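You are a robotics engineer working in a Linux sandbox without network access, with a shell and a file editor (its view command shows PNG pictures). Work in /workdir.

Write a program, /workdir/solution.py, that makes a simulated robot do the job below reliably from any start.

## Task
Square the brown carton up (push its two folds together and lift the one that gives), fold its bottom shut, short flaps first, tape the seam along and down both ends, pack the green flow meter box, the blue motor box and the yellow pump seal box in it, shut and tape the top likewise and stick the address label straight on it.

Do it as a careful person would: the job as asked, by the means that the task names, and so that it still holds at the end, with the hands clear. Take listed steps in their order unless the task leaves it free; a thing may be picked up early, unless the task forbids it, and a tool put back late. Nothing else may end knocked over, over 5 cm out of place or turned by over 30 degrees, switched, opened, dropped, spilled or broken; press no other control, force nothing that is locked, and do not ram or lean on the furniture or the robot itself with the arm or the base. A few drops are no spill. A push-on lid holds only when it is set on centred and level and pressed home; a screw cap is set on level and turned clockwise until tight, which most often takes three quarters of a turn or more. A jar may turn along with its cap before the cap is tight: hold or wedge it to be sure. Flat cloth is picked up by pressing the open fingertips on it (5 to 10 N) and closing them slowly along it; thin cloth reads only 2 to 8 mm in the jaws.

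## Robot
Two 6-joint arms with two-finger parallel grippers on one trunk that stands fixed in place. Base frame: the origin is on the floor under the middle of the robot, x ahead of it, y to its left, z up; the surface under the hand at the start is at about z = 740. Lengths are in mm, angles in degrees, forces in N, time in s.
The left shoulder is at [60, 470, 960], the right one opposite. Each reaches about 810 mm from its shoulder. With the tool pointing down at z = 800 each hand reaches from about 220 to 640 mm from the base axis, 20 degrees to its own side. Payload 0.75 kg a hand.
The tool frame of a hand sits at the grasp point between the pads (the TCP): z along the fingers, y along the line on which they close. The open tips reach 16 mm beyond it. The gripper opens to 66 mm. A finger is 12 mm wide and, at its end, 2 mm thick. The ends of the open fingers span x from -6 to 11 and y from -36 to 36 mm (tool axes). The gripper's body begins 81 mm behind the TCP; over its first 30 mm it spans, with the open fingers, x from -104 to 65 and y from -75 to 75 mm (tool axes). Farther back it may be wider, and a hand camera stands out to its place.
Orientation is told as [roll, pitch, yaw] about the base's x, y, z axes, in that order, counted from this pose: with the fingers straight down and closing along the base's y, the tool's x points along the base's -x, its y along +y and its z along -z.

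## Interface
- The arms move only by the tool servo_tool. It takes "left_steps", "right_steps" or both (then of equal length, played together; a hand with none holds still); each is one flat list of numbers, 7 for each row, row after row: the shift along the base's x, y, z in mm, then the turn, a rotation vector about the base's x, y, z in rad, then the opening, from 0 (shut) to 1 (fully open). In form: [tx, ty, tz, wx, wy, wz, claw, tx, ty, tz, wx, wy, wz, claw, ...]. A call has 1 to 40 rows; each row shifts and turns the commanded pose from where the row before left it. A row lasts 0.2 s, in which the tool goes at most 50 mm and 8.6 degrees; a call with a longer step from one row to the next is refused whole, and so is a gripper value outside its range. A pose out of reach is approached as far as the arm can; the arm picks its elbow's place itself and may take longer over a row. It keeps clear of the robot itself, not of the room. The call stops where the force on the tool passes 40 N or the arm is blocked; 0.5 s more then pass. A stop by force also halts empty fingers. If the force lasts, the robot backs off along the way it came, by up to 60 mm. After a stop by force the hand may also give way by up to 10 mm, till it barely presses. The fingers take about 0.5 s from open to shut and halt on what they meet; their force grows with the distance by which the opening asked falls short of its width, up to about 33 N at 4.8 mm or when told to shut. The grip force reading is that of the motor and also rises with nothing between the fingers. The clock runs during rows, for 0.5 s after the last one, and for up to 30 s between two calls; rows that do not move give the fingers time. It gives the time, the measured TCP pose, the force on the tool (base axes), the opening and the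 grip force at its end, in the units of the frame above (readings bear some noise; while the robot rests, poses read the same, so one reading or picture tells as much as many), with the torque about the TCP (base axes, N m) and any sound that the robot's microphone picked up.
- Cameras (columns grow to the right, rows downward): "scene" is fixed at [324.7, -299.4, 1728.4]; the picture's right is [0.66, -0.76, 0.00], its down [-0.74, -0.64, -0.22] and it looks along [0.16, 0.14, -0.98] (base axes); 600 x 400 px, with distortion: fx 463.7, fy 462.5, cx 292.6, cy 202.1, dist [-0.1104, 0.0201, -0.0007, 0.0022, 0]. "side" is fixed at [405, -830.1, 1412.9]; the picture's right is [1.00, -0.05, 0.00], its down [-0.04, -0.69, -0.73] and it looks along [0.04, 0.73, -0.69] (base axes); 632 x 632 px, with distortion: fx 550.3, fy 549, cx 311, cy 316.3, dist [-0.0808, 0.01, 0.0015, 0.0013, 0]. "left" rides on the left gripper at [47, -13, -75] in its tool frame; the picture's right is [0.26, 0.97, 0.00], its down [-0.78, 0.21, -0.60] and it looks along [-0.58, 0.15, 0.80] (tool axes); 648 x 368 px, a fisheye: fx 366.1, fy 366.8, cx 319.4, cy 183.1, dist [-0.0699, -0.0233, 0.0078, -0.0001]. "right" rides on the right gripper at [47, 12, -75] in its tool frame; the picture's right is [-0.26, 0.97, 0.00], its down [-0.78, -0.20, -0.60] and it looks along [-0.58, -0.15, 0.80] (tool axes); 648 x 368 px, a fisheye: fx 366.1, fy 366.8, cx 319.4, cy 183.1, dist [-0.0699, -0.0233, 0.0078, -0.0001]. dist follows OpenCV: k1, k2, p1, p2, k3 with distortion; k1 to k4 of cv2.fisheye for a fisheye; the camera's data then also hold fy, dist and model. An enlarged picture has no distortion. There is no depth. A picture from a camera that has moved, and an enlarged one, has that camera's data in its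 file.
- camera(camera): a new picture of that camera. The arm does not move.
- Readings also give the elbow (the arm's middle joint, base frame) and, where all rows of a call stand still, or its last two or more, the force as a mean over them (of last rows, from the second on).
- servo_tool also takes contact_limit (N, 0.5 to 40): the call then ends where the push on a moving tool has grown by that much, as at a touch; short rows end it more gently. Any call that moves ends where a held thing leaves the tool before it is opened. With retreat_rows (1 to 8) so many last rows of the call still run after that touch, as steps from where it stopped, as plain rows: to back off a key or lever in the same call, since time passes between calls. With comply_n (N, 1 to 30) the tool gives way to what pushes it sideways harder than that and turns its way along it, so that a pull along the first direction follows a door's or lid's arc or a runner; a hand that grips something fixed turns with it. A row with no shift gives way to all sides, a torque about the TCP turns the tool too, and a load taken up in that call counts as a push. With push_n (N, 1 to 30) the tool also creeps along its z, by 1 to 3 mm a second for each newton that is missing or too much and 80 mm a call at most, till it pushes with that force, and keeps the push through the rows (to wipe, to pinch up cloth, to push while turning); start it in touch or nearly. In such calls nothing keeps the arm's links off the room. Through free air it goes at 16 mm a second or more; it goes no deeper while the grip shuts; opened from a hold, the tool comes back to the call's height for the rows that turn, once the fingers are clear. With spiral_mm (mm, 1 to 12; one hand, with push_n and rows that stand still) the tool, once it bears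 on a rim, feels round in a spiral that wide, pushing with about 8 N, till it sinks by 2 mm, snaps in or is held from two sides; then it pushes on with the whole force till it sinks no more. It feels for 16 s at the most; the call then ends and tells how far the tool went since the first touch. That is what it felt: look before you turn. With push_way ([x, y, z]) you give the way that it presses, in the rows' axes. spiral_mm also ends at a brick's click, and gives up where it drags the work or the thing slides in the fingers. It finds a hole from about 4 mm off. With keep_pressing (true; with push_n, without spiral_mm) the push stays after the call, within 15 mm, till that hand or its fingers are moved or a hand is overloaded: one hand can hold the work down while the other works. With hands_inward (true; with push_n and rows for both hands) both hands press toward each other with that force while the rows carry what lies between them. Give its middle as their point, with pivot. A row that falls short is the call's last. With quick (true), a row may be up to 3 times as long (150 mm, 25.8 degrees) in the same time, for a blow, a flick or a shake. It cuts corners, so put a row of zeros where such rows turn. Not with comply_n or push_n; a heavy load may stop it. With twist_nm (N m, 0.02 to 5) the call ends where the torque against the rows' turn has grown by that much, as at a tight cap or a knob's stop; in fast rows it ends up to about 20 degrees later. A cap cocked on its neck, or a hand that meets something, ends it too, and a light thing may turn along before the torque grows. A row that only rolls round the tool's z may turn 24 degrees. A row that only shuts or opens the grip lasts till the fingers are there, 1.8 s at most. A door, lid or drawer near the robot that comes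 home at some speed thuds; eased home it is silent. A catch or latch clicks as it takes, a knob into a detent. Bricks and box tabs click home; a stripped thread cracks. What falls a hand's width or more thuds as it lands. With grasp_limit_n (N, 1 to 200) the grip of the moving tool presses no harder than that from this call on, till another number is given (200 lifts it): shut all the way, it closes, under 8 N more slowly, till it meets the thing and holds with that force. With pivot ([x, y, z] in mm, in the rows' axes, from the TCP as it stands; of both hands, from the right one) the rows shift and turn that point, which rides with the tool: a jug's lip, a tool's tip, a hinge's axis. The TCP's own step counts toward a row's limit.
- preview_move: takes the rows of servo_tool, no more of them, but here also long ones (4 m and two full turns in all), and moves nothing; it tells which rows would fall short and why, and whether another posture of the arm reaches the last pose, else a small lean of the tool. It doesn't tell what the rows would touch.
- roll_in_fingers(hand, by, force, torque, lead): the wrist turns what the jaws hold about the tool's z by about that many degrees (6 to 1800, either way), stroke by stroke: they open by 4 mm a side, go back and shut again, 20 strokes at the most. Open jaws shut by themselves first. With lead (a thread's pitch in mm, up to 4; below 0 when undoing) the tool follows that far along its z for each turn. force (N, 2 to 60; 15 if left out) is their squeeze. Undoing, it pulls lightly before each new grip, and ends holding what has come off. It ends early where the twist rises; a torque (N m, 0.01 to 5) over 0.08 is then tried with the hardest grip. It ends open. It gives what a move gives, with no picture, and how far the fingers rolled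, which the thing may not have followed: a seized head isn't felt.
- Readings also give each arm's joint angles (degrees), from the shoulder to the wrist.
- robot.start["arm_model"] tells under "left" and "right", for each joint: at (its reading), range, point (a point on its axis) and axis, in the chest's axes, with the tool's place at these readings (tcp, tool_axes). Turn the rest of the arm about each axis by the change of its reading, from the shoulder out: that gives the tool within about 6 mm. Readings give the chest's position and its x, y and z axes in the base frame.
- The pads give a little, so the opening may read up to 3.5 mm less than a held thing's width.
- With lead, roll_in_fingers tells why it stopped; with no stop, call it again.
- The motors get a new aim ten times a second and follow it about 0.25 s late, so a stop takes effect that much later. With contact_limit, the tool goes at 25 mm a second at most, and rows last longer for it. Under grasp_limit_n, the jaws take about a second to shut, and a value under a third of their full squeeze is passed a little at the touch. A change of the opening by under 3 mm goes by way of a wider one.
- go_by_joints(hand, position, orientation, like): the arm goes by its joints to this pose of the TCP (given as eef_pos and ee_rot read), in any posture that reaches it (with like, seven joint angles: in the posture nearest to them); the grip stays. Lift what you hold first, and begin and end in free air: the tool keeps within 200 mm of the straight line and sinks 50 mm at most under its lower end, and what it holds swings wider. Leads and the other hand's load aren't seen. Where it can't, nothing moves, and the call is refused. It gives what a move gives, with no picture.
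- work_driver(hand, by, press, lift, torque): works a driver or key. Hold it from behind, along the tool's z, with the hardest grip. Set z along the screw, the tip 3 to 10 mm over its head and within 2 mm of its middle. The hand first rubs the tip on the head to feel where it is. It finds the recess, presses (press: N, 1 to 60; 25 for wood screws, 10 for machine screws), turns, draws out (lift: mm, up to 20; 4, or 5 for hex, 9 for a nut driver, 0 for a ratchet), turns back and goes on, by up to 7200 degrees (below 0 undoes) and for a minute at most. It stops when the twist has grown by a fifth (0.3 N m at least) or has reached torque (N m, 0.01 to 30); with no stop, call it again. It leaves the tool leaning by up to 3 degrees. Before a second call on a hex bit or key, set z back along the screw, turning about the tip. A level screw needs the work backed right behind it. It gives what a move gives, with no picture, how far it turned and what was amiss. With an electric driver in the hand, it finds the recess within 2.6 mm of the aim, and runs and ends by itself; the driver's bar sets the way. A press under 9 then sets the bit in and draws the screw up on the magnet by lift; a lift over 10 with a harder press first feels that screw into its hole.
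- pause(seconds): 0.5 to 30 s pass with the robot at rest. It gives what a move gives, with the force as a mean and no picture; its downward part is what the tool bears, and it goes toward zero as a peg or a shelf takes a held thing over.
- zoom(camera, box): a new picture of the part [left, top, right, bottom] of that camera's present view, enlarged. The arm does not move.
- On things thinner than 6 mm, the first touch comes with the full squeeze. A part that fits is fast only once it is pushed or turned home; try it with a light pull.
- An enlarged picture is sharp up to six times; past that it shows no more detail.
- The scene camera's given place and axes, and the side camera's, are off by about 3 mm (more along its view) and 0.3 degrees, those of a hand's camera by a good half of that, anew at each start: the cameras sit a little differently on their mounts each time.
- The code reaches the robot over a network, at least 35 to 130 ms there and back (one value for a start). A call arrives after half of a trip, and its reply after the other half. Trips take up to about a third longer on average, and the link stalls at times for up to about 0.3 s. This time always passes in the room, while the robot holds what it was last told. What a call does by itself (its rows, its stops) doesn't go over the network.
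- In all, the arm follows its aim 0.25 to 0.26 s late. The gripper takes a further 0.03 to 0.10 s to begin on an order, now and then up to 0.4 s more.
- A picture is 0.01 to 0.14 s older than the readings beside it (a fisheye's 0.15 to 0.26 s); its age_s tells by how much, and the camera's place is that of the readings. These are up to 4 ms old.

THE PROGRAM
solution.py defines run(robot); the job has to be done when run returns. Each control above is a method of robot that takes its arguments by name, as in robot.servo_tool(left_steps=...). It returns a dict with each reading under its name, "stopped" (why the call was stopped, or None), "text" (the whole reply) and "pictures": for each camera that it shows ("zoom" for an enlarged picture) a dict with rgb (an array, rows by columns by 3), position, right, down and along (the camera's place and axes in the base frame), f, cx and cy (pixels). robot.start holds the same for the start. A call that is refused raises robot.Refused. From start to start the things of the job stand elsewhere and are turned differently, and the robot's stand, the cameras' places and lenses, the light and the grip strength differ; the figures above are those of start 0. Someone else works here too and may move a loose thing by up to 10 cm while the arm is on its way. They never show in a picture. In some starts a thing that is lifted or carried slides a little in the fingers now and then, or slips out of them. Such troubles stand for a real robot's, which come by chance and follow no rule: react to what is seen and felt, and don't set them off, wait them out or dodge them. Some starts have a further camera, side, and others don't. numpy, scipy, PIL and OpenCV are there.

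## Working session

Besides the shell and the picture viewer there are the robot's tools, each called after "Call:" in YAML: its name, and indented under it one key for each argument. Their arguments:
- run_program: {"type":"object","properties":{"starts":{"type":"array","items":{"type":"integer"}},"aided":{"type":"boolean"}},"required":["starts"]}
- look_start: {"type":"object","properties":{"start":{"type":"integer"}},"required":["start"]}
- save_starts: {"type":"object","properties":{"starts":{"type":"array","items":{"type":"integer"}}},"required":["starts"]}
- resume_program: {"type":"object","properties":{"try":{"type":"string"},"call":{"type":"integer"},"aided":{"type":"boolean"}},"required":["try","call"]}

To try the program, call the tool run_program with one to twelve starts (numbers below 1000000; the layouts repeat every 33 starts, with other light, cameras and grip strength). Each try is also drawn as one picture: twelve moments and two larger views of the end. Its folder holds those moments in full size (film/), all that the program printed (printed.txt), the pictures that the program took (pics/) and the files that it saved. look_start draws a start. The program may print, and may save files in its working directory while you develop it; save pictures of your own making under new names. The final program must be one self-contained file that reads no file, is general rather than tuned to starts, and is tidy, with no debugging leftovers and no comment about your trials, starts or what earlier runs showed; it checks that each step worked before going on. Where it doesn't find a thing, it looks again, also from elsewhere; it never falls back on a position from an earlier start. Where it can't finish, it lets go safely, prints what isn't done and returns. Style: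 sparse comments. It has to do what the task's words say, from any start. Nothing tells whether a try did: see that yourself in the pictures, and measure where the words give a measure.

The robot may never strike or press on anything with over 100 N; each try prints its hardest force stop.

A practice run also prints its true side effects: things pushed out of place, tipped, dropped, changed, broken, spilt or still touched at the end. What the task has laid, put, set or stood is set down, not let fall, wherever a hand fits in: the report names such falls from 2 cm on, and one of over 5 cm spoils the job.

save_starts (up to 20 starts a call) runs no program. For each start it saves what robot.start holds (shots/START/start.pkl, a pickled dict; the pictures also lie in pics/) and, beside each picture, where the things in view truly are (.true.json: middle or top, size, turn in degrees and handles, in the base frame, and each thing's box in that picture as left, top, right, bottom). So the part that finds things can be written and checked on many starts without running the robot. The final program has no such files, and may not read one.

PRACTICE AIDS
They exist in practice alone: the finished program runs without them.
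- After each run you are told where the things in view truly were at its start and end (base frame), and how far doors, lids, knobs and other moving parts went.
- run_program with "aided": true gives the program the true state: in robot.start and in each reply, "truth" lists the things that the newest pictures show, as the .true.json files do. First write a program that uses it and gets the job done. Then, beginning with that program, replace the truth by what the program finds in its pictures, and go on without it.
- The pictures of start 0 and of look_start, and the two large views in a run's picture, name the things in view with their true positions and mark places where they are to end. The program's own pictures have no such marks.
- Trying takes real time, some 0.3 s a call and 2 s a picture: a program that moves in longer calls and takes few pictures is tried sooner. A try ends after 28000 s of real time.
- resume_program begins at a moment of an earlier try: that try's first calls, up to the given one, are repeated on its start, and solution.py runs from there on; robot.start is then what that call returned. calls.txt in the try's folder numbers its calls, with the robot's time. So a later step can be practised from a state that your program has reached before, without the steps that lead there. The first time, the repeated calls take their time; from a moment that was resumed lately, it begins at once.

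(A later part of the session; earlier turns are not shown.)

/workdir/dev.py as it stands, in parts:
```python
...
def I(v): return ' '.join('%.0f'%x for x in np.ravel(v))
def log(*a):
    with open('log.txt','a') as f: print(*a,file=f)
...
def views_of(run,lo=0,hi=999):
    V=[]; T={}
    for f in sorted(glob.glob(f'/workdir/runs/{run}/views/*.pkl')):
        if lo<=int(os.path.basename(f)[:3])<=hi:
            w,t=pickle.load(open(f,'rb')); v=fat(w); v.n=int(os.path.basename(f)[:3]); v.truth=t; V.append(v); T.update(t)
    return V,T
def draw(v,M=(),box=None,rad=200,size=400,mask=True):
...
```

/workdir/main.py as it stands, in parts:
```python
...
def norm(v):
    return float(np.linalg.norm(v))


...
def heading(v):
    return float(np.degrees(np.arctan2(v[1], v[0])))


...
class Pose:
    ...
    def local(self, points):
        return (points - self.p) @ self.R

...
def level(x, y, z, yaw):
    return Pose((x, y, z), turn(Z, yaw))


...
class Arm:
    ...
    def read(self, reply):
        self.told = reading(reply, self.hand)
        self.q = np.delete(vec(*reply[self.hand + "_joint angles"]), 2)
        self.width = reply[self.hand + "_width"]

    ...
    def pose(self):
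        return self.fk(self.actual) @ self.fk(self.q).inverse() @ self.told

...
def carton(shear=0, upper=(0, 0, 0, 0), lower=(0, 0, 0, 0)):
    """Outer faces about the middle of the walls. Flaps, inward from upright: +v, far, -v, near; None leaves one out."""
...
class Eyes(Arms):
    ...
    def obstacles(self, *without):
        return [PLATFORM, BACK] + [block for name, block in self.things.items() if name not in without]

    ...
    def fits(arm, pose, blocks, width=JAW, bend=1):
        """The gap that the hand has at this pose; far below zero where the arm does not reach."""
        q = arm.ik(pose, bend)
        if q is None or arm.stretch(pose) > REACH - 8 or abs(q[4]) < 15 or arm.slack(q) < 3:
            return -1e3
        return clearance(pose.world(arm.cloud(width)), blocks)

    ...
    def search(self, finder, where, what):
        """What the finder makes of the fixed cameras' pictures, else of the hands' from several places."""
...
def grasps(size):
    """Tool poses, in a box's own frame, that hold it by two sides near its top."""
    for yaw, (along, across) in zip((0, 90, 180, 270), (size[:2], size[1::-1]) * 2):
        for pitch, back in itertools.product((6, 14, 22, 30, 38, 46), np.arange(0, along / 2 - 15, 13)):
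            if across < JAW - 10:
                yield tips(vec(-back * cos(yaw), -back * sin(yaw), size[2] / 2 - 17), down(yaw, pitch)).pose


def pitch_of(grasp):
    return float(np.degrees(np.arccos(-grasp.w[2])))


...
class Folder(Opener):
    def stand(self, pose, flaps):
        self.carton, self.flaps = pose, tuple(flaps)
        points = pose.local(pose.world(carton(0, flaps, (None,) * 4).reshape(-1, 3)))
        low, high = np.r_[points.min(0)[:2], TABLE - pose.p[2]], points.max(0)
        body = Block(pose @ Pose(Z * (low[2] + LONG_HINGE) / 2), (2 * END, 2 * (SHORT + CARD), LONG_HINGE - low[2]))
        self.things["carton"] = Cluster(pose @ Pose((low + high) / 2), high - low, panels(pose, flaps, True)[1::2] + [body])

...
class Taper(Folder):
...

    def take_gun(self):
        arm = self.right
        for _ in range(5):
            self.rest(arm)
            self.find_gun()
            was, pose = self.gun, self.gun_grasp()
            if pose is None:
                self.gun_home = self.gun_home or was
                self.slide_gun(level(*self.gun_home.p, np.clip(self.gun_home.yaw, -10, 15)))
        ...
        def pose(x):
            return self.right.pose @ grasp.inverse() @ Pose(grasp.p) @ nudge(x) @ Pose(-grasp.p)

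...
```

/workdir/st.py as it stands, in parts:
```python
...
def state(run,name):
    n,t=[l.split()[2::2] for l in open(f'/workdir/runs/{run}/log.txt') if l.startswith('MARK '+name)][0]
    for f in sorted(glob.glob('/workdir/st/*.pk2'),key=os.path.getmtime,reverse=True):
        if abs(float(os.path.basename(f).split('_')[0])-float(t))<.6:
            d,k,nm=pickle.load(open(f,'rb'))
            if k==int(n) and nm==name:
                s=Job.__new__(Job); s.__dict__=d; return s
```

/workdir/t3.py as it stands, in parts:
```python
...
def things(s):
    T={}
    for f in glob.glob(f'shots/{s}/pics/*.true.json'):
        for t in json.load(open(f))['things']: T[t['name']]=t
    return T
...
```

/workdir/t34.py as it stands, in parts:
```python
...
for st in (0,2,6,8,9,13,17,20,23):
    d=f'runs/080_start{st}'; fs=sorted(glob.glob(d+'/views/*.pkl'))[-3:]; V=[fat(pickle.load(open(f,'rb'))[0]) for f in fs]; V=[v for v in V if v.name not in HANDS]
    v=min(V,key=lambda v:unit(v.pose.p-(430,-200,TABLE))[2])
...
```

```bash
cd /workdir; for s in 0 8 13; do echo == $s; sed -n '/MARK shut2/,/MARK tape2/p' runs/080_start$s/log.txt | grep "roll:\|lay_strip:18[45]\|rips\|stuck\|taped" | sed 's/ c [0-9]* -[0-9]* [0-9]* y-*[0-9]* t[0-9]*//; s/ C [0-9]* -[0-9]* [0-9]* y-*[0-9]*//' | cut -c1-190 | head -22; done; ls runs/080_start0 runs/080_start0/film; grep -c . runs/080_start0/printed.txt
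```

```text
== 0
#613 931s lay_strip:1840 R 519 -209 974 e 0 2 -5 r0 w22 f16 | G 137 0 -60 9 0 est 135 1 -62 10 0 
#614 932s lay_strip:1840 R 519 -209 974 e -1 1 1 r0 w22 f15 | G 139 -1 -53 10 -0 est 135 1 -56 10 -0 
  rips 0
#615 935s roll:1824 R 506 -200 1028 e -3 1 1 r4 w22 f11 F -3 2 0 | G 120 7 -1 10 -3 est 107 2 -2 7 -1  heard: rip, snap, rip, rip
#616 938s lay_strip:1843 R 481 -184 1052 e -1 1 -1 r1 w22 f13 F -0 0 0 | G 103 6 22 13 -2 est 97 1 21 12 -0 
  rips 0
#617 941s roll:1824 R 429 -150 1042 e -3 -2 -2 r2 w22 f10 F -1 1 -6 | G 44 -1 11 14 -1 est 39 -6 9 14 1  heard: rip, rip
#618 945s lay_strip:1846 L 433 -87 877 e -2 -3 2 r1 w20 f21 | G 43 -2 11 14 -1 est 38 -6 10 14 1 
#619 946s lay_strip:1848 L 433 -87 862 e 3 4 -2 r1 w20 f18 F 0 0 -12 | G 43 -2 11 14 -1 est 38 -6 10 14 1 
#621 957s roll:1824 R 249 -32 1019 e -11 3 -5 r5 w22 f5 F -1 1 -6 | G -115 1 4 36 -2 est -119 -3 0 36 -1  heard: rip
  rips 9
#622 960s lay_strip:1851 R 191 6 969 e 1 -2 1 r0 w22 f1 F 0 0 -1 | G -123 4 -6 54 -1 est -125 -1 -10 54 0 
#623 963s roll:1824 R 195 3 920 e -1 -2 4 r4 w23 f8 F 4 -3 -1 | G -120 -4 -53 53 2 est -113 -3 -46 58 2  heard: rip, rip
  rips 2
#624 965s lay_strip:1856 R 195 3 966 e -1 -1 3 r2 w23 f11 | G -151 1 -32 41 -0 est -142 -1 -27 46 0  heard: snap, rip
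#625 967s lay_strip:1859 L 488 -3 922 e 5 3 -4 r1 w20 f16 | R 226 -18 1110 e 1 -0 2 r1 w22 f10 | G -153 6 92 27 -2 est -146 1 93 31 -0  heard: snap
  stuck False
#660 1030s lay_strip:1840 R 519 -206 973 e -1 1 -2 r0 w22 f15 | G 132 -2 -57 9 1 est 135 -1 -59 10 0 
  rips 0
#661 1033s roll:1824 R 505 -198 1027 e -2 2 2 r4 w22 f11 F -3 2 0 | G 118 7 -0 11 -2 est 108 4 -1 7 -1  heard: rip, snap, rip, rip
#662 1036s lay_strip:1843 R 480 -182 1052 e -1 1 -1 r1 w22 f15 F -0 0 0 | G 97 4 22 12 -1 est 97 2 21 12 -0 
  rips 0
== 8
#563 943s lay_strip:1840 R 513 -199 977 e -2 3 -3 r0 w22 f17 | G 131 -1 -60 9 1 est 133 1 -60 10 0 
#564 944s lay_strip:1840 R 513 -199 977 e -1 -3 -1 r1 w22 f12 | G 136 -4 -58 10 1 est 136 -3 -58 10 0 
#565 944s lay_strip:1840 R 513 -199 977 e 1 -0 3 r1 w22 f11 | G 138 3 -54 10 -0 est 138 2 -54 10 -1 
  rips 0
#566 948s roll:1824 R 500 -190 1031 e -4 5 -0 r4 w23 f10 F -3 2 0 | G 122 3 -4 13 0 est 105 3 -3 7 -0  heard: rip, snap, rip
#567 951s lay_strip:1843 R 474 -175 1055 e 2 3 1 r1 w22 f16 F -0 0 0 | G 98 2 21 12 1 est 98 3 23 12 0 
  rips 0
#568 954s roll:1824 R 421 -144 1045 e -0 -0 1 r1 w22 f11 F -1 1 -6 | G 41 -2 11 14 1 est 42 -0 13 14 -0  heard: rip, rip
#569 958s lay_strip:1846 L 426 -76 877 e -3 -3 3 r0 w20 f17 | G 42 -1 10 14 1 est 41 -0 13 14 -0 
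#570 959s lay_strip:1848 L 426 -76 862 e 1 1 0 r1 w20 f18 F 0 0 -12 | G 41 -3 10 14 1 est 41 -1 13 14 0 
#572 970s roll:1824 R 234 -34 1021 e -4 0 -3 r3 w23 f12 F -1 1 -6 | G -91 -3 11 43 -1 est -107 -2 4 37 -1  heard: rip
  rips 9
#573 974s lay_strip:1851 R 174 1 970 e 3 -2 4 r0 w22 f2 F 0 0 -1 | G -123 -1 -11 53 0 est -125 -0 -8 54 -0 
#574 976s roll:1824 R 179 -2 922 e 5 -3 5 r3 w23 f6 F 4 -2 -1 | G -120 -5 -62 51 2 est -109 -3 -48 57 2  heard: rip, snap, rip
  rips 0
#575 978s lay_strip:1856 R 178 -2 967 e 3 0 3 r1 w23 f11 | G -151 -1 -40 41 1 est -140 2 -27 46 0 
#576 979s lay_strip:1856 R 161 9 979 e 2 -1 6 r1 w23 f14 | G -172 2 -26 40 0 est -160 2 -14 46 -0 
#577 980s lay_strip:1856 R 144 19 991 e 2 -1 6 r1 w23 f15 | G -192 0 -13 40 0 est -181 1 -2 46 -0 
#578 982s lay_strip:1856 R 127 29 1003 e 2 -1 5 r1 w23 f17 | G -214 -0 -4 40 1 est -201 1 9 46 0  heard: snap
#579 984s lay_strip:1859 L 477 11 922 e 3 3 -4 r1 w20 f17 | R 211 -21 1113 e 3 0 2 r1 w23 f11 | G -159 -0 85 25 1 est -144 2 94 31 0 
  stuck False
#614 1052s lay_strip:1840 R 513 -199 977 e 2 1 -2 r1 w22 f17 | G 135 2 -59 10 0 est 137 0 -59 10 1 
== 13
#495 773s lay_strip:1840 R 522 -200 974 e 0 1 -1 r0 w22 f17 | G 136 -4 -59 9 2 est 135 1 -58 10 0 
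  rips 0
#496 776s roll:1824 R 508 -191 1028 e -3 0 -2 r4 w23 f13 F -3 2 0 | G 120 -4 -6 10 1 est 107 0 -5 7 -0  heard: rip, snap, rip, rip
#497 779s lay_strip:1843 R 483 -176 1053 e -1 1 -0 r1 w22 f16 F -0 0 0 | G 99 -4 20 12 1 est 97 1 22 12 -0 
  rips 0
#498 783s roll:1824 R 430 -143 1042 e -4 -2 0 r2 w22 f11 F -1 1 -6 | G 40 -11 11 14 3 est 39 -3 12 14 -0  heard: rip
#499 786s lay_strip:1846 L 432 -83 877 e -4 -2 -0 r0 w20 f17 | G 41 -10 11 14 2 est 38 -4 12 14 -0 
#500 788s lay_strip:1848 L 432 -83 862 e 2 3 -0 r1 w20 f19 F 0 0 -12 | G 39 -12 11 14 3 est 38 -4 12 14 -0 
#502 798s roll:1824 R 246 -31 1019 e -6 -1 -1 r4 w22 f10 F -1 1 -6 | G -96 -11 11 41 1 est -109 -3 6 37 -1 
  rips 0
#503 802s lay_strip:1851 R 187 5 968 e -0 -3 3 r1 w22 f1 F 0 0 -1 | G -121 -8 -8 55 1 est -126 -1 -9 54 -1  heard: snap
#504 805s roll:1824 R 192 2 920 e 2 -5 5 r3 w23 f7 F 4 -2 -1 | G -120 -13 -61 51 3 est -111 -4 -47 58 1 
  rips 0
#505 806s lay_strip:1856 R 192 3 966 e 1 -3 2 r1 w23 f11 | G -150 -6 -39 40 1 est -140 -1 -29 46 -0 
#506 808s lay_strip:1856 R 175 13 978 e 1 -3 4 r1 w23 f14 | G -173 -6 -27 40 2 est -161 -0 -16 46 -0 
#507 809s lay_strip:1856 R 158 23 990 e 1 -2 4 r1 w23 f15 | G -192 -3 -15 40 1 est -181 0 -3 46 -0 
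#508 810s lay_strip:1856 R 141 34 1002 e 0 -3 4 r1 w23 f16 | G -213 -4 -3 40 1 est -201 -1 8 46 -0 
#509 811s lay_strip:1856 R 124 44 1014 e 1 -3 4 r1 w23 f17 | G -231 -4 10 40 1 est -220 -1 21 46 -0 
#510 813s lay_strip:1856 R 107 55 1019 e 1 -3 4 r1 w23 f18 | G -252 -4 14 40 1 est -241 -1 26 46 -0 
#511 814s lay_strip:1856 R 89 65 1019 e 0 -3 5 r1 w23 f19 | G -273 -4 15 40 1 est -261 -1 27 46 -0 
#512 815s lay_strip:1856 R 72 76 1019 e 1 -4 5 r1 w23 f20 | G -292 -4 15 40 1 est -280 -0 27 46 -0 
#513 818s lay_strip:1859 L 484 2 922 e 5 4 -5 r1 w20 f19 | R 224 -17 1110 e 2 -3 1 r1 w23 f10 | G -156 -5 85 26 2 est -144 -1 92 31 -0 
runs/080_start0:
calls.txt
film
film.png
log.txt
pics
printed.txt
solution.py
views

runs/080_start0/film:
00_0s.png
01_289s.png
02_511s.png
03_682s.png
04_791s.png
05_898s.png
06_997s.png
07_1096s.png
08_1100s.png
09_1123s.png
10_1134s.png
11_1172s.png
0
```

```bash
cd /workdir; cat > t41.py <<'E'
import re,glob,sys
for f in sorted(sum((glob.glob(f'runs/{r}_start*/log.txt') for r in sys.argv[1:]),[])):
    cur=None; stage=''
    for L in open(f):
        if L.startswith('MARK'): stage=L.split()[1]
        m=re.search(r'G (-?\d+) (-?\d+) (-?\d+) (-?\d+) (-?\d+) est (-?\d+) (-?\d+) (-?\d+) (-?\d+) (-?\d+)',L)
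        if ' roll:' in L:
            cur=cur or []
            h=re.search('heard: (.*)',L); h=''.join(w.strip()[0] for w in h[1].split(',')) if h else ''
            cur.append(f"[{m[2]}/{m[7]} w{m[3]} t{m[5]} {h}]" if m else '[?]')
        elif cur is not None and 'rips' in L: cur.append(L.split()[1])
        elif cur is not None and 'heard' in L: cur.append(''.join(w.strip()[0] for w in re.search('heard: (.*)',L)[1].split(',')))
        elif cur is not None and ('stuck' in L or 'TROUBLE' in L): print(f[5:16].replace('start','').rstrip('/l'),stage,*cur); cur=None
E
./py t41.py 079 080
```

```text
079_0 shut1 [9/2 w-4 t-2 rr] [4/-3 w11 t-1 rr] [4/1 w10 t-2 ] [-3/-2 w-58 t2 rr] s
079_0 shut2 [-11/0 w-1 t1 r] [-38/-25 w14 t3 ]
079_1 shut1 [9/4 w-15 t-0 rr] [7/1 w10 t-1 rr] [-1/1 w11 t-1 ] r [-3/-2 w-72 t2 r] s
079_1 shut1 [13/1 w-17 t0 rr] [13/1 w10 t-1 rr] [6/1 w11 t-1 r] r [-4/-3 w-72 t3 r] s
079_11 shut1 [3/1 w-3 t-1 rr] r [-2/-5 w10 t-0 rr] [-1/-2 w10 t-1 r] [-4/-4 w-54 t2 rr] s
079_14 shut1 [-1/-1 w-7 t-1 rr] [-4/-4 w10 t-0 rr] [-5/-0 w10 t-1 r] [-6/-3 w-57 t2 rr] s
079_17 shut1 [-1/1 w-3 t-0 rr] r [-3/-2 w11 t-0 rr] r [-6/-4 w10 t-1 r] [-9/-4 w-62 t2 rr] s
079_2 shut1 [1/-1 w-8 t-0 rr] [-4/-4 w10 t-0 rr] [-11/-3 w10 t-0 r] [-14/-6 w-55 t2 rr] s
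079_23 shut1 [3/4 w3 t-1 rr] [-6/-4 w10 t1 rr] [-8/-3 w-1 t-1 r] [-3/-4 w-52 t2 rr] s
079_4 shut1 [3/3 w-9 t-0 rr] [-3/-3 w10 t0 rr] [-4/-1 w10 t-1 r] [-10/-5 w-58 t2 rr] s
080_0 shut1 [5/1 w-4 t-3 rr] r 3 [-2/-4 w11 t-1 rr] [-5/-1 w10 t-2 r] 9 [-13/-4 w-56 t2 rr] 2 s
080_0 shut2 [7/2 w-1 t-3 rsrr] 0 [-1/-6 w11 t-1 rr] [1/-3 w4 t-2 r] 9 [-4/-3 w-53 t2 rr] 2 sr s
080_0 shut2 [7/4 w-0 t-2 rsrr] 0 [-2/-3 w11 t-1 rr] [-7/-6 w-5 t-0 ] 8 [0/18 w5 t1 r] 1 s
080_13 shut1 [2/3 w-3 t-1 rr] 2 [-7/-3 w11 t1 rr] [-8/-0 w10 t-1 r] 9 [-12/-2 w-57 t2 rr] 2 s
080_13 shut2 [-4/0 w-6 t1 rsrr] 0 [-11/-3 w11 t3 r] [-11/-3 w11 t1 ] 0 s [-13/-4 w-61 t3 ] 0
080_13 shut2 [1/1 w-3 t-1 rsrr] 0 [-3/-2 w11 t-0 rr] [-2/-1 w11 t-1 r] 9 [-2/-3 w-61 t1 rrsr] 0 s
080_17 shut1 [9/2 w-9 t-1 rr] 2 [3/-2 w10 t-0 rr] [-1/-2 w11 t-1 r] 9 [-3/-3 w-64 t1 r] 1 s
080_17 shut1 [10/2 w-5 t-1 rr] 2 [6/-1 w10 t-1 rr] [3/-2 w11 t-2 r] 9 [-1/-4 w-65 t1 rr] 2 s
080_17 shut2 [1/-1 w-6 t0 rsrr] 0 [-0/-3 w10 t1 rr] [-0/-3 w10 t-0 r] 9 [-1/-4 w-61 t2 rrsr] 0 s
080_17 shut2 [7/2 w-6 t-1 rsrr] 0 [6/1 w11 t-0 rrr] [5/-0 w11 t-1 r] 9 [3/-2 w-64 t2 ] 0 s
080_2 shut1 [10/6 w3 t-2 rr] 2 [2/-3 w11 t-0 rr] [-1/-3 w-4 t-1 ] 8 [-3/-1 w-52 t2 rr] 2 s
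080_2 shut2 [-1/-2 w-8 t-1 rsrr] r 0 [-2/-2 w10 t-1 rr] [-0/1 w11 t-1 r] 9 [-3/-3 w-60 t2 rrsr] 0 s
080_2 shut2 [6/4 w3 t-2 rsrr] 0 [-7/-5 w11 t1 rr] [-8/-6 w-4 t-1 ] 7 [-7/-3 w-54 t2 rr] 2 s
080_20 shut1 [5/1 w-7 t-1 rr] r 3 [1/-3 w10 t-1 rr] [0/-1 w11 t-1 r] 9 [2/-3 w-61 t1 rr] 2 s
080_20 shut2 [3/2 w-2 t-1 rsrr] 0 [-1/-3 w10 t-0 rr] [4/2 w10 t-2 r] 9 [-0/-1 w-57 t1 rrsr] 0 s
080_20 shut2 [2/1 w-2 t-0 rsrr] 0 [-2/-4 w10 t0 rr] [4/1 w10 t-2 r] 9 [-0/-3 w-58 t2 rrsr] 0 s
080_23 shut1 [3/4 w-0 t-0 rr] 2 [-2/-3 w10 t1 rr] [-3/2 w11 t-0 r] 9 [1/-2 w-54 t2 rr] 2 s
080_23 shut2 [7/8 w6 t-1 rsrr] 0 [-4/-4 w10 t1 rr] [1/-2 w3 t-0 ] 9 [9/18 w5 t1 r] 1 s
080_23 shut2 [3/1 w-2 t-1 rsrr] 0 [-0/-3 w10 t-0 rr] [-1/-2 w-3 t-1 ] 8 [-0/-1 w-54 t2 rrsr] 0 s
080_28 shut1 [6/-1 w-11 t-0 rr] 2 [6/-3 w11 t-1 rr] [1/-3 w10 t-1 r] 8 r [-2/-5 w-66 t1 rr] 3 s
080_4 shut1 [-3/1 w-8 t-0 rr] 2 [-9/-3 w10 t0 rr] [-5/0 w11 t-1 r] 9 [-13/-3 w-61 t2 r] 1 s
080_4 shut1 [-4/-5 w-133 t-0 ] 0 [-22/-25 w-119 t2 ] [?] [?]
080_6 shut1 [5/3 w-4 t-0 rr] 2 [-0/-2 w11 t0 rr] [-3/-1 w10 t-1 r] 9 [-5/-3 w-63 t2 r] 1 s
080_6 shut1 [5/2 w-7 t-0 rr] 2 [1/-3 w11 t1 rrr] [-2/-2 w10 t-1 r] 10 [-2/-2 w-62 t1 r] 1 s
080_6 shut2 [-1/0 w-5 t-1 rsrr] 0 [-9/-4 w11 t1 rr] [-5/-3 w10 t-1 r] 9 [-5/-3 w-61 t1 rsr] 0 s
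080_6 shut2 [-1/1 w-6 t0 rsrr] 0 [-7/-2 w11 t2 rr] [-6/-3 w10 t-1 r] 8 [-5/-3 w-63 t2 rsr] 0 s
080_8 shut1 [4/0 w-4 t-1 r] 1 [-0/-4 w10 t-0 rr] [-7/-5 w11 t-1 r] 9 [-10/-7 w-66 t2 r] 1 s
080_8 shut1 [9/3 w-6 t-1 rr] 2 [4/-1 w10 t-0 rr] [-3/-2 w10 t-0 r] 9 [-6/-4 w-64 t2 r] 1 s
080_8 shut2 [3/3 w-4 t0 rsr] 0 [-2/-0 w11 t1 rr] [-3/-2 w11 t-1 r] 9 [-5/-3 w-62 t2 rsr] 0 s
080_8 shut2 [1/2 w-5 t0 rsr] 0 [-5/-3 w10 t1 rr] [-3/-3 w10 t-1 r] 8 [-6/-4 w-63 t2 rsr] 0 s
080_9 shut1 [4/1 w-9 t-0 rr] 2 [-1/-3 w10 t0 rr] [-4/-4 w10 t-1 r] 9 [-12/-4 w-63 t2 rr] 2 s
080_9 shut2 [3/2 w-6 t0 rsrr] 0 [-4/-4 w11 t1 rr] [-2/-3 w10 t-1 r] 9 [-6/-3 w-61 t3 rrsr] 0 s
080_9 shut2 [3/0 w-6 t1 rsrr] 0 [-4/-4 w11 t2 rr] [-2/-4 w11 t-1 r] 9 [-6/-5 w-61 t2 rrsr] 0 s
```

```bash
cd /workdir; f(){ sed 's/ c [0-9]* -[0-9]* [0-9]* y-*[0-9]* t[0-9]*//; s/ C [0-9]* -[0-9]* [0-9]* y-*[0-9]*//' | cut -c1-170; }; for s in 0 23; do grep -B3 -A3 "est -*[0-9]* 18 " runs/080_start$s/log.txt | head -8 | f; done; echo; grep -h "lay_strip:1851" runs/080_start*/log.txt | sed 's/.*G /G /' | awk '{printf "%s %s %s / %s %s %s | ", $2,$4,$5,$8,$10,$11} NR%4==0{print ""}'
```

```text
#667 1055s roll:1824 R 247 -32 1019 e -11 1 -13 r6 w22 f11 F -1 1 -6 | G -121 -7 -5 35 -0 est -120 -6 -8 35 -1 
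  rips 8
#668 1058s lay_strip:1851 R 189 5 968 e -0 -2 2 r0 w22 f2 F 0 0 -1 | G -129 -3 -5 54 0 est -127 -0 -9 54 -0 
#669 1061s roll:1824 R 194 2 920 e -8 11 27 r8 w23 f20 F 4 -2 -1 | G -112 0 5 67 1 est -120 18 -17 61 -0  heard: rip
  rips 1
#670 1063s lay_strip:1856 R 193 2 965 e 1 0 3 r2 w22 f10 | G -150 -14 -23 45 3 est -142 2 -28 46 0 
#671 1064s lay_strip:1856 R 176 13 977 e 0 -0 4 r1 w22 f12 | G -168 -15 -10 45 3 est -163 2 -15 46 0 
#522 850s roll:1824 R 237 -37 1017 e -12 3 -4 r5 w22 f7 F -1 1 -6 | G -116 1 3 37 -0 est -119 -2 2 36 -1 
  rips 9
#523 854s lay_strip:1851 R 177 -3 967 e 0 -1 5 r0 w22 f2 F 0 0 -1 | G -123 2 -5 55 0 est -127 0 -6 54 -0 
#524 857s roll:1824 R 182 -6 919 e -12 11 32 r8 w23 f21 F 4 -2 -1 | G -112 9 5 67 1 est -124 18 -12 61 -1  heard: rip
  rips 1
#525 859s lay_strip:1856 R 182 -5 964 e 3 -1 7 r2 w22 f12 | G -139 -4 -24 46 2 est -138 2 -24 46 -0 
#526 860s lay_strip:1856 R 164 4 976 e -0 -1 9 r2 w22 f12 | G -163 -6 -10 46 2 est -162 1 -10 46 -0 

-124 -9 54 / -126 -11 54 | -123 -6 54 / -125 -10 54 | -129 -5 54 / -127 -9 54 | -126 -7 54 / -128 -7 54 | 
-121 -8 55 / -126 -9 54 | -127 -11 54 / -129 -10 54 | -122 -12 53 / -127 -9 54 | -124 -14 53 / -126 -9 54 | 
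-122 -9 54 / -127 -8 54 | -132 -16 52 / -130 -11 54 | -128 -8 53 / -128 -7 54 | -132 -19 52 / -128 -16 54 | 
-129 -10 53 / -125 -10 54 | -121 -10 55 / -128 -8 54 | -124 -9 55 / -128 -9 54 | -121 -7 55 / -126 -8 54 | 
-120 -6 56 / -126 -8 54 | -123 -5 55 / -127 -6 54 | -127 -8 55 / -126 -9 54 | -123 -14 53 / -129 -10 54 | 
-122 -11 55 / -127 -12 54 | -129 -16 52 / -129 -10 54 | -131 -15 52 / -130 -9 54 | -125 -11 53 / -128 -8 54 | 
-127 -11 53 / -127 -8 54 | -127 -18 52 / -126 -11 54 | -129 -15 53 / -129 -10 54 | -123 -11 53 / -125 -8 54 | 
-126 -11 54 / -125 -8 55 | -122 -13 52 / -125 -8 54 | -123 -11 53 / -127 -9 54 | -124 -10 53 / -125 -7 54 | 
```

```bash
cd /workdir; cat > t42.py <<'E'
from dev import *
import re
ims=[]
for st in (4,6,8,17,0,23):
    L=open(f'runs/080_start{st}/log.txt').read().split('\n')
    idx=[i for i,l in enumerate(L) if 'stuck' in l]
    i=idx[0] if st not in(0,23) else idx[1]
    j=next(k for k in range(i,len(L)) if 'taped' in L[k] or 'take_gun' in L[k])
    n0=int(re.match(r'#(\d+)',L[i-1])[1]); n1=max(int(m[1]) for l in L[i:j+1] for m in [re.match(r'#(\d+)',l)] if m)+8
    V,T=views_of(f'080_start{st}',n0,n1)
    v=[v for v in V if v.name in('scene','side') and v.pose.p[2]<1650][0]
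    c=v.est['carton']; im=draw(v,(),c(0,0,20),150,440,False); cv2.putText(im,f'{st} n{v.n} cam {I(c.local(v.pose.p))}',(5,20),0,.6,(0,255,255),2); ims.append(im)
cv2.imwrite('v/a.png',np.vstack([np.hstack(ims[:3]),np.hstack(ims[3:])]))
E
./py t42.py
```

```text
(no output)
```

View /workdir/v/a.png

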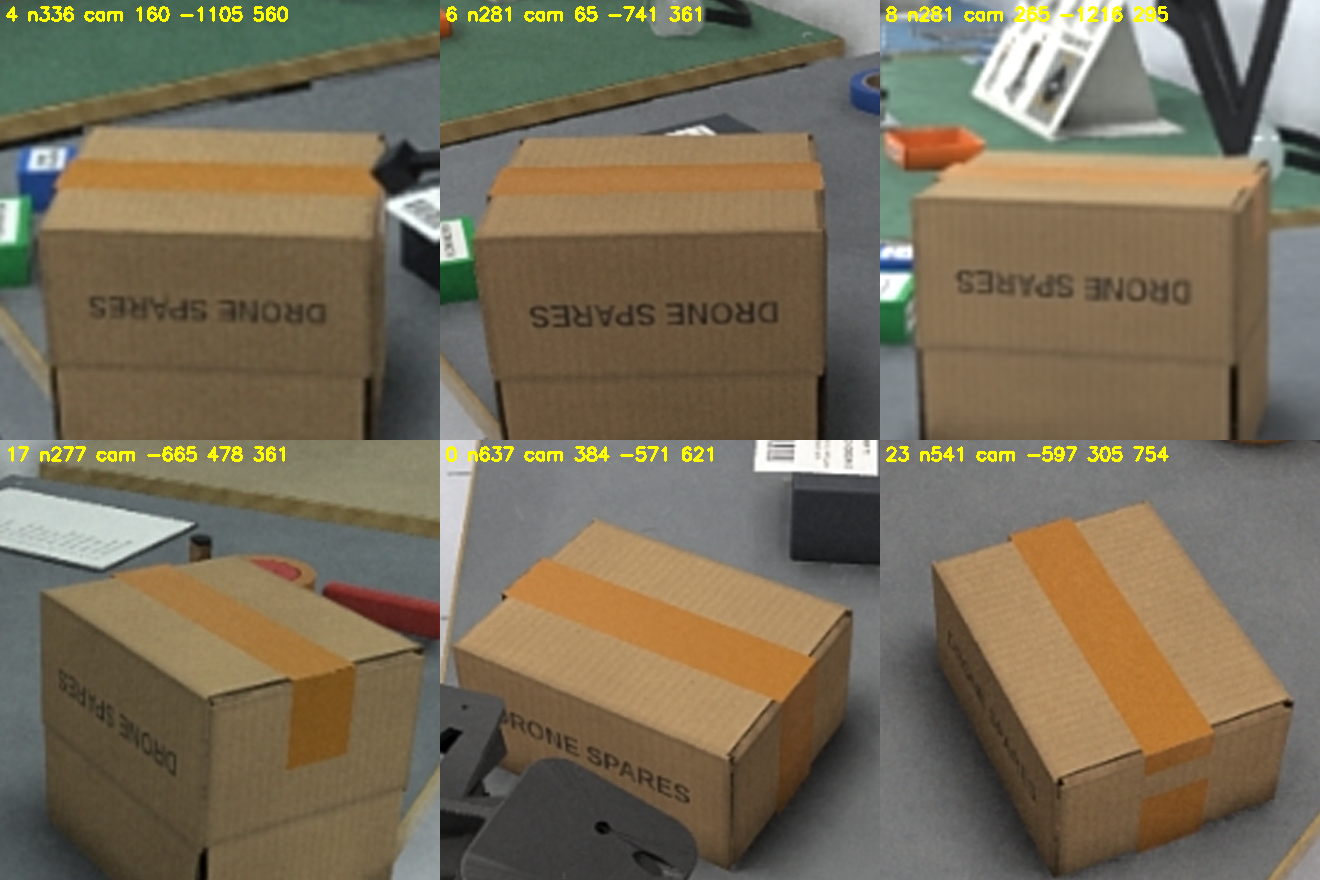

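```bash
cd /workdir; cat st.py; cat > t43.py <<'E'
from st import *
s=state('080_start28','flip')
s.stand(Pose((*s.work.p[:2],TABLE+TOP),s.work.R),(-26,0,-26,0))
print(s.carton.p,s.carton.yaw,{k:I(b.pose.p) for k,b in s.things.items()})
for c in BOXES: del s.things[c]
size=vec(*BOXES['green'])
handy=[g for g in grasps(size) if 20<pitch_of(g)<32 and norm(g(0,0,TIP)[:2])<1]
bl=s.obstacles()
xs=np.arange(315,470,18)
print('    ',*['%5d'%x for x in xs])
for y in np.arange(200,0,-18):
    o=[]
    for x in xs:
        r=[]
        for tw in (0,-20,20):
            pl=level(x,y,TABLE+19,heading(vec(x,y,0)-s.right.shoulder)+tw)
            r.append(max(s.fits(s.right,pl@g,bl) for g in handy))
        o.append('%5.0f'%max(max(r),-99))
    print('%4d'%y,*o)
E
./py t43.py; cat src/j_label.py; grep -n "work_block" -A6 src/g_flat.py | head -30
```

```text
from dev import *
def state(run,name):
    n,t=[l.split()[2::2] for l in open(f'/workdir/runs/{run}/log.txt') if l.startswith('MARK '+name)][0]
    for f in sorted(glob.glob('/workdir/st/*.pk2'),key=os.path.getmtime,reverse=True):
        if abs(float(os.path.basename(f).split('_')[0])-float(t))<.6:
            d,k,nm=pickle.load(open(f,'rb'))
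            if k==int(n) and nm==name:
                s=Job.__new__(Job); s.__dict__=d; return s
[ 400. -120.  794.] -29.999999999999996 {'carton': '400 -120 831', 'label': '596 75 815', 'feeder': '627 86 777', 'green': '333 231 759', 'yellow': '477 129 754', 'blue': '486 254 760', 'roll': '573 -588 769', 'handle': '448 -623 769', 'nose': '657 -626 769'}
       315   333   351   369   387   405   423   441   459
 200   -99   -99   -99   -99   -99   -99   -99   -99   -99
 182   -99   -99   -99   -99   -99   -99   -99   -99   -99
 164    33    41   -99   -99   -99   -99   -99   -99   -99
 146    33    34    25    10   -99   -99   -99   -99   -99
 128    31    22    21     4    11   -15   -99   -99   -99
 110    20     8     8     0    -4     3     0   -99   -99
  92     9    -1    -6    -7    -8    -4    -7   -10   -19
  74     0    -8   -14   -16   -14   -13   -14   -11   -12
  56   -12   -18   -16   -19   -18   -19   -13   -18   -13
  38   -16   -20   -23   -23   -23   -22   -23   -20   -18
  20   -18   -26   -26   -23   -23   -23   -23   -23   -23
   2   -23   -32   -35   -27   -27   -27   -25   -23   -23

# ---------------------------------------------------------------- the label

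LABEL_PLACE = Pose((0, 38, TOP))     # on one long flap, over the edge of the tape


def label_pinch(place, hold, out=0, up=0, width=None, tilt=22):
    """Fingers above and below the label's near end; hold gives their turn from its length and which is on top."""
    way = turn(Z, hold[0]) @ place.u
    return tips(place(15 - LABEL[0] / 2, 0, up) - way * out, axes(way * cos(tilt) - Z * sin(tilt), Z * hold[1]), width)


def dab(place, u, v, up=0, force=0, width=0):
    R = down(place.yaw + 90, 22) if width else down(place.yaw + 116, 36)
    return tips(place(u, v, 3 + up), R, width, -Z * force)


class Labeller(Taper):
    def lay_label(self, pose):
        self.label = pose
        self.things["label"] = Block(pose, (*LABEL, 4))
        self.things["feeder"] = Block(pose @ Pose((33, 0, -37.5)), (120, 122, 75))

    def take_label(self):
        left = self.left
        self.lay_label(self.search(lambda views: find_label(self.masked(views)), self.label.p, "the label"))
        label, blocks = self.label, self.obstacles("label", "feeder", "carton")

        def room(hold):
            aims = [label_pinch(label, hold, *at) for at in ((0, 0), (45, 4), (85, 90))]
            aims += [label_pinch(self.carton @ LABEL_PLACE, hold, 0, up, tilt=30) for up in (8, 90)]
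            return min(10, *(self.fits(left, aim.pose, blocks, 26) for aim in aims))

        hold = max(itertools.product((0, -12, 12, -24, 24, -36, -48, -60, -72), (1, -1)), key=room)
        self.send(left, label_pinch(label, hold, 45, 4, 26))
        self.look(left)
        self.fly(left, label_pinch(label, hold, 30, 4), within=2)
        self.go(left, label_pinch(label, hold), speed=40)
        self.grip(left, 0)
        del self.things["label"]
        self.held[left] = "label", hold
        self.go(left, [label_pinch(label, hold, 20, 6), label_pinch(label, hold, 85, 25)], speed=40)
        self.fly(left, label_pinch(label, hold, 85, 90))

    def stick_label(self):
        left, right = self.both
        if left not in self.held:
            self.settle()
            self.take_label()
        place, hold = self.carton @ LABEL_PLACE, self.held[left][1]
        self.approach(left=label_pinch(place, hold, 0, 90, tilt=30), right=dab(place, 30, -60, 70))
        self.look(left, right)
        self.fly(left, label_pinch(place, hold, -12, 55, tilt=30), within=2)
        self.look(right)
        self.go(left, [label_pinch(place, hold, -10, 42, tilt=30), label_pinch(place, hold, -3, 22, tilt=30)], speed=40)
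        self.look(right)
        self.go(left, label_pinch(place, hold, 0, 8, tilt=30), speed=40)
        self.look(right)
        self.fly(right, [dab(place, 25, 0, 50), dab(place, 25, 0, 20)], within=3)
        self.go(right, [dab(place, 25, 0), dab(place, 25, 0, 0, 5)], speed=40)
        self.go(left, label_pinch(place, hold, 0, 11, 10, tilt=30))
        self.release(left, 10)
        self.look(left)
        self.go(left, label_pinch(place, hold, 30, 14, tilt=30), speed=30)
        self.look(left)
        self.fly(left, label_pinch(place, hold, 70, 50, tilt=30))
        self.fly(right, dab(place, 25, 0, 30))
        self.rest(left)
        self.look(right)
        for width, v in ((22, 0), (22, 26), (JAW, 26), (JAW, 0), (JAW, -26), (22, -26)):
            self.fly(right, dab(place, 0, v, 18, 0, width))
            self.go(right, [dab(place, 0, v, 0, 0, width), dab(place, 0, v, 0, 6, width)], speed=40)
            self.fly(right, dab(place, 0, v, 18, 0, width))
        self.fly(right, dab(place, 0, 0, 80, 0, 22))
        self.look(right)
        self.rest()
84:    def work_block(self, work=None):
85-        return Block((work or self.work) @ Pose((0, 0, 92)), (2 * LONG + 15, 2 * SHORT + 90, 184))
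86-
87-    def work_zone(self, work):
88-        return Block(work @ Pose((15, 5, 0)), (330, 260, 300))
89-
90-    def crowding(self, work):
```

```bash
cd /workdir; sed -n '/MARK tape2/,$p' runs/080_start9/log.txt | cut -c1-190 | head -24; for s in 0 2 6 8 13 17 20 23; do sed -n '/MARK tape2/,$p' runs/080_start$s/log.txt | grep "LB" | sed 's/.*| //' | sed -n '2p;4p;5p;7p;8p' | sed 's/.*\(y-*[0-9]*\) \(t90\)*.*LB/\1/' | tr '\n' '|'; echo; done
```

```text
MARK tape2 637 t 1038
  fit finder 0.86 2010 398 -125 -28 -0 89 86 89 90 0.0s | C 431 -55 792 y-28
#642 1044s take_label:1945 L 455 63 826 e -1 -2 4 r1 w26 f16 | c 392 -127 792 y-28 t90 bt=90 ft=90 lt=90 lw=90 rt=90 
#646 1045s take_label:1947 L 469 69 826 e -1 -4 4 r1 w26 f14 | c 392 -127 792 y-28 t90 bt=90 fb=90 ft=90 lt=90 lw=90 rt=90 
#647 1046s take_label:1947 L 469 69 826 e -1 -3 4 r1 w26 f8 | c 392 -127 792 y-28 t90 bt=90 fb=90 ft=90 lt=90 lw=90 rt=90 
#648 1047s take_label:1947 L 469 69 826 e -1 -2 3 r1 w26 f10 | c 392 -127 792 y-28 t90 bt=90 fb=90 ft=90 lt=90 lw=90 rt=90 
#649 1049s take_label:1948 L 496 81 822 e -5 -11 7 r1 w26 f20 | c 412 -121 792 y-29 t90 bt=90 fb=90 ft=90 lt=90 lw=90 rt=90 
#650 1050s take_label:1949 L 496 81 822 e -4 -10 8 r2 w0 f13 | c 412 -121 792 y-29 t90 bt=90 fb=90 ft=90 lt=90 lw=90 rt=90 
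#651 1053s take_label:1952 L 418 46 847 e 6 14 -12 r3 w0 f6 | c 404 -130 792 y-23 t90 LB 469 90 821 y-66 t5 
#652 1054s take_label:1953 L 418 46 912 e 4 14 -14 r3 w0 f5 | c 404 -131 792 y-23 t90 LB 463 88 869 y-66 t29 
#653 1058s approach:1581 L 373 -68 946 e 0 -0 1 r0 w0 f14 | R 414 -167 934 e -0 0 -2 r0 w0 f9 | c 404 -131 792 y-23 t90 LB 412 -88 911 y-119 t39 
  fit approach 0.87 1869 409 -129 -22 0 89 88 89 89 0.1s | c 404 -131 792 y-23 t90 LB 412 -88 911 y-119 t39
#660 1060s stick_label:1963 L 384 -74 911 e 0 1 3 r1 w0 f13 | c 404 -131 792 y-23 t90 LB 423 -92 877 y-119 t39 
#661 1061s stick_label:1963 L 384 -74 911 e 1 0 1 r0 w0 f12 | c 404 -131 792 y-23 t90 LB 423 -93 876 y-120 t39 
#665 1063s stick_label:1965 L 376 -70 878 e -0 1 -0 r0 w0 f4 | c 404 -131 792 y-23 t90 LB 421 -91 858 y-119 t14 
#669 1064s stick_label:1967 L 373 -68 864 e 1 -0 3 r1 w0 f6 | c 404 -130 792 y-23 t90 LB 420 -91 853 y-119 t0 
#673 1066s stick_label:1969 R 438 -112 884 e -1 -1 2 r0 w0 f3 | c 404 -130 792 y-23 t90 LB 420 -91 852 y-119 t0 
#674 1068s stick_label:1970 R 438 -112 864 e -2 -2 -4 r1 w0 f9 F 0 0 -5 | c 404 -130 792 y-23 t90 LB 420 -91 852 y-119 t0 
#675 1069s stick_label:1971 L 373 -68 867 e -1 1 -4 r0 w10 f13 | c 403 -130 792 y-23 t90 LB 418 -90 848 y-119 t0 
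#676 1070s release:1113 L 373 -68 867 e -1 1 -4 r0 w10 f13 | c 403 -130 792 y-23 t90 LB 418 -90 848 y-119 t0 
#680 1072s stick_label:1974 L 346 -54 870 e -1 1 -3 r0 w10 f15 | c 404 -130 792 y-23 t90 bt=90 ft=90 lb=90 lt=90 lw=90 rt=90 
#684 1074s stick_label:1976 L 311 -35 906 e -2 -0 -2 r0 w10 f12 | c 404 -130 792 y-23 t90 bt=90 ft=90 lt=90 lw=90 rt=90 
#685 1074s stick_label:1977 R 438 -112 894 e -2 2 -1 r0 w0 f6 | c 403 -130 792 y-23 t90 bt=90 ft=90 lt=90 lw=90 rt=90 
#686 1081s stick_label:1978 L 318 590 1044 e -0 -1 2 r1 w10 f9 | c 403 -130 792 y-23 t90 bt=90 ft=90 lt=90 lw=90 rt=90 
y-33 443 130 892 y-97 t30 |y-33 409 -105 920 y-123 t39|y-33 422 -109 883 y-122 t40 |y-33 419 -111 881 y-122 t40 |y-33 419 -111 863 y-123 t21 |
y-30 483 90 891 y-72 t29 |y-30 405 -96 910 y-120 t39|y-30 416 -106 886 y-120 t41 |y-30 413 -100 863 y-120 t21 |y-30 412 -100 856 y-120 t7 |
y-33 478 160 888 y-90 t30 |y-33 405 -91 916 y-124 t39|y-33 419 -94 879 y-124 t40 |y-33 415 -96 861 y-123 t18 |y-33 415 -95 854 y-123 t1 |
y-30 411 192 889 y-106 t30 |y-30 406 -88 918 y-119 t39|y-30 419 -95 880 y-119 t40 |y-30 417 -92 853 y-120 t3 |y-30 417 -92 853 y-120 t0 |
y-31 508 154 887 y-79 t31 |y-31 404 -107 917 y-122 t39|y-31 419 -109 881 y-121 t40 |y-31 416 -110 860 y-122 t17 |y-31 416 -109 854 y-122 t0 |
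y-31 428 269 887 y-126 t31 |y-31 406 -90 915 y-124 t40|y-31 417 -97 878 y-124 t40 |y-31 414 -97 864 y-124 t20 |y-31 412 -95 857 y-124 t7 |
y-33 577 236 886 y-95 t29 |y-33 412 -100 915 y-123 t40|y-33 429 -103 879 y-123 t41 |y-33 424 -104 860 y-123 t17 |y-32 423 -102 854 y-123 t1 |
y-29 438 163 890 y-110 t29 |y-29 402 -99 915 y-119 t39|y-29 419 -102 883 y-119 t40 |y-29 416 -103 883 y-119 t38 |y-29 413 -102 863 y-119 t22 |
```

```bash
cd /workdir; cat > t44.py <<'E'
from dev import *
import re
rows=[]
for st in (9,0):
    n0=int(re.search(r'MARK tape2 (\d+)',open(f'runs/080_start{st}/log.txt').read())[1])
    V,T=views_of(f'080_start{st}',n0,999)
    V=[v for v in V if 'left' in v.est['held']]
    top=[v for v in V if v.name in('scene','side') and v.pose.p[2]>1650]
    rt=[v for v in V if v.name=='right']; lf=[v for v in V if v.name=='left']
    c=V[0].est['carton']
    rows.append(np.hstack([draw(v,(),c(0,30,90),130,330,False) for v in top[1:5]]))
    rows.append(np.hstack([cv2.resize(v.data['rgb'][:,:,::-1],(440,250)) for v in (lf[0],rt[0],rt[2])]))
cv2.imwrite('v/a.png',np.vstack(rows))
E
./py t44.py
```

```text
(no output)
```

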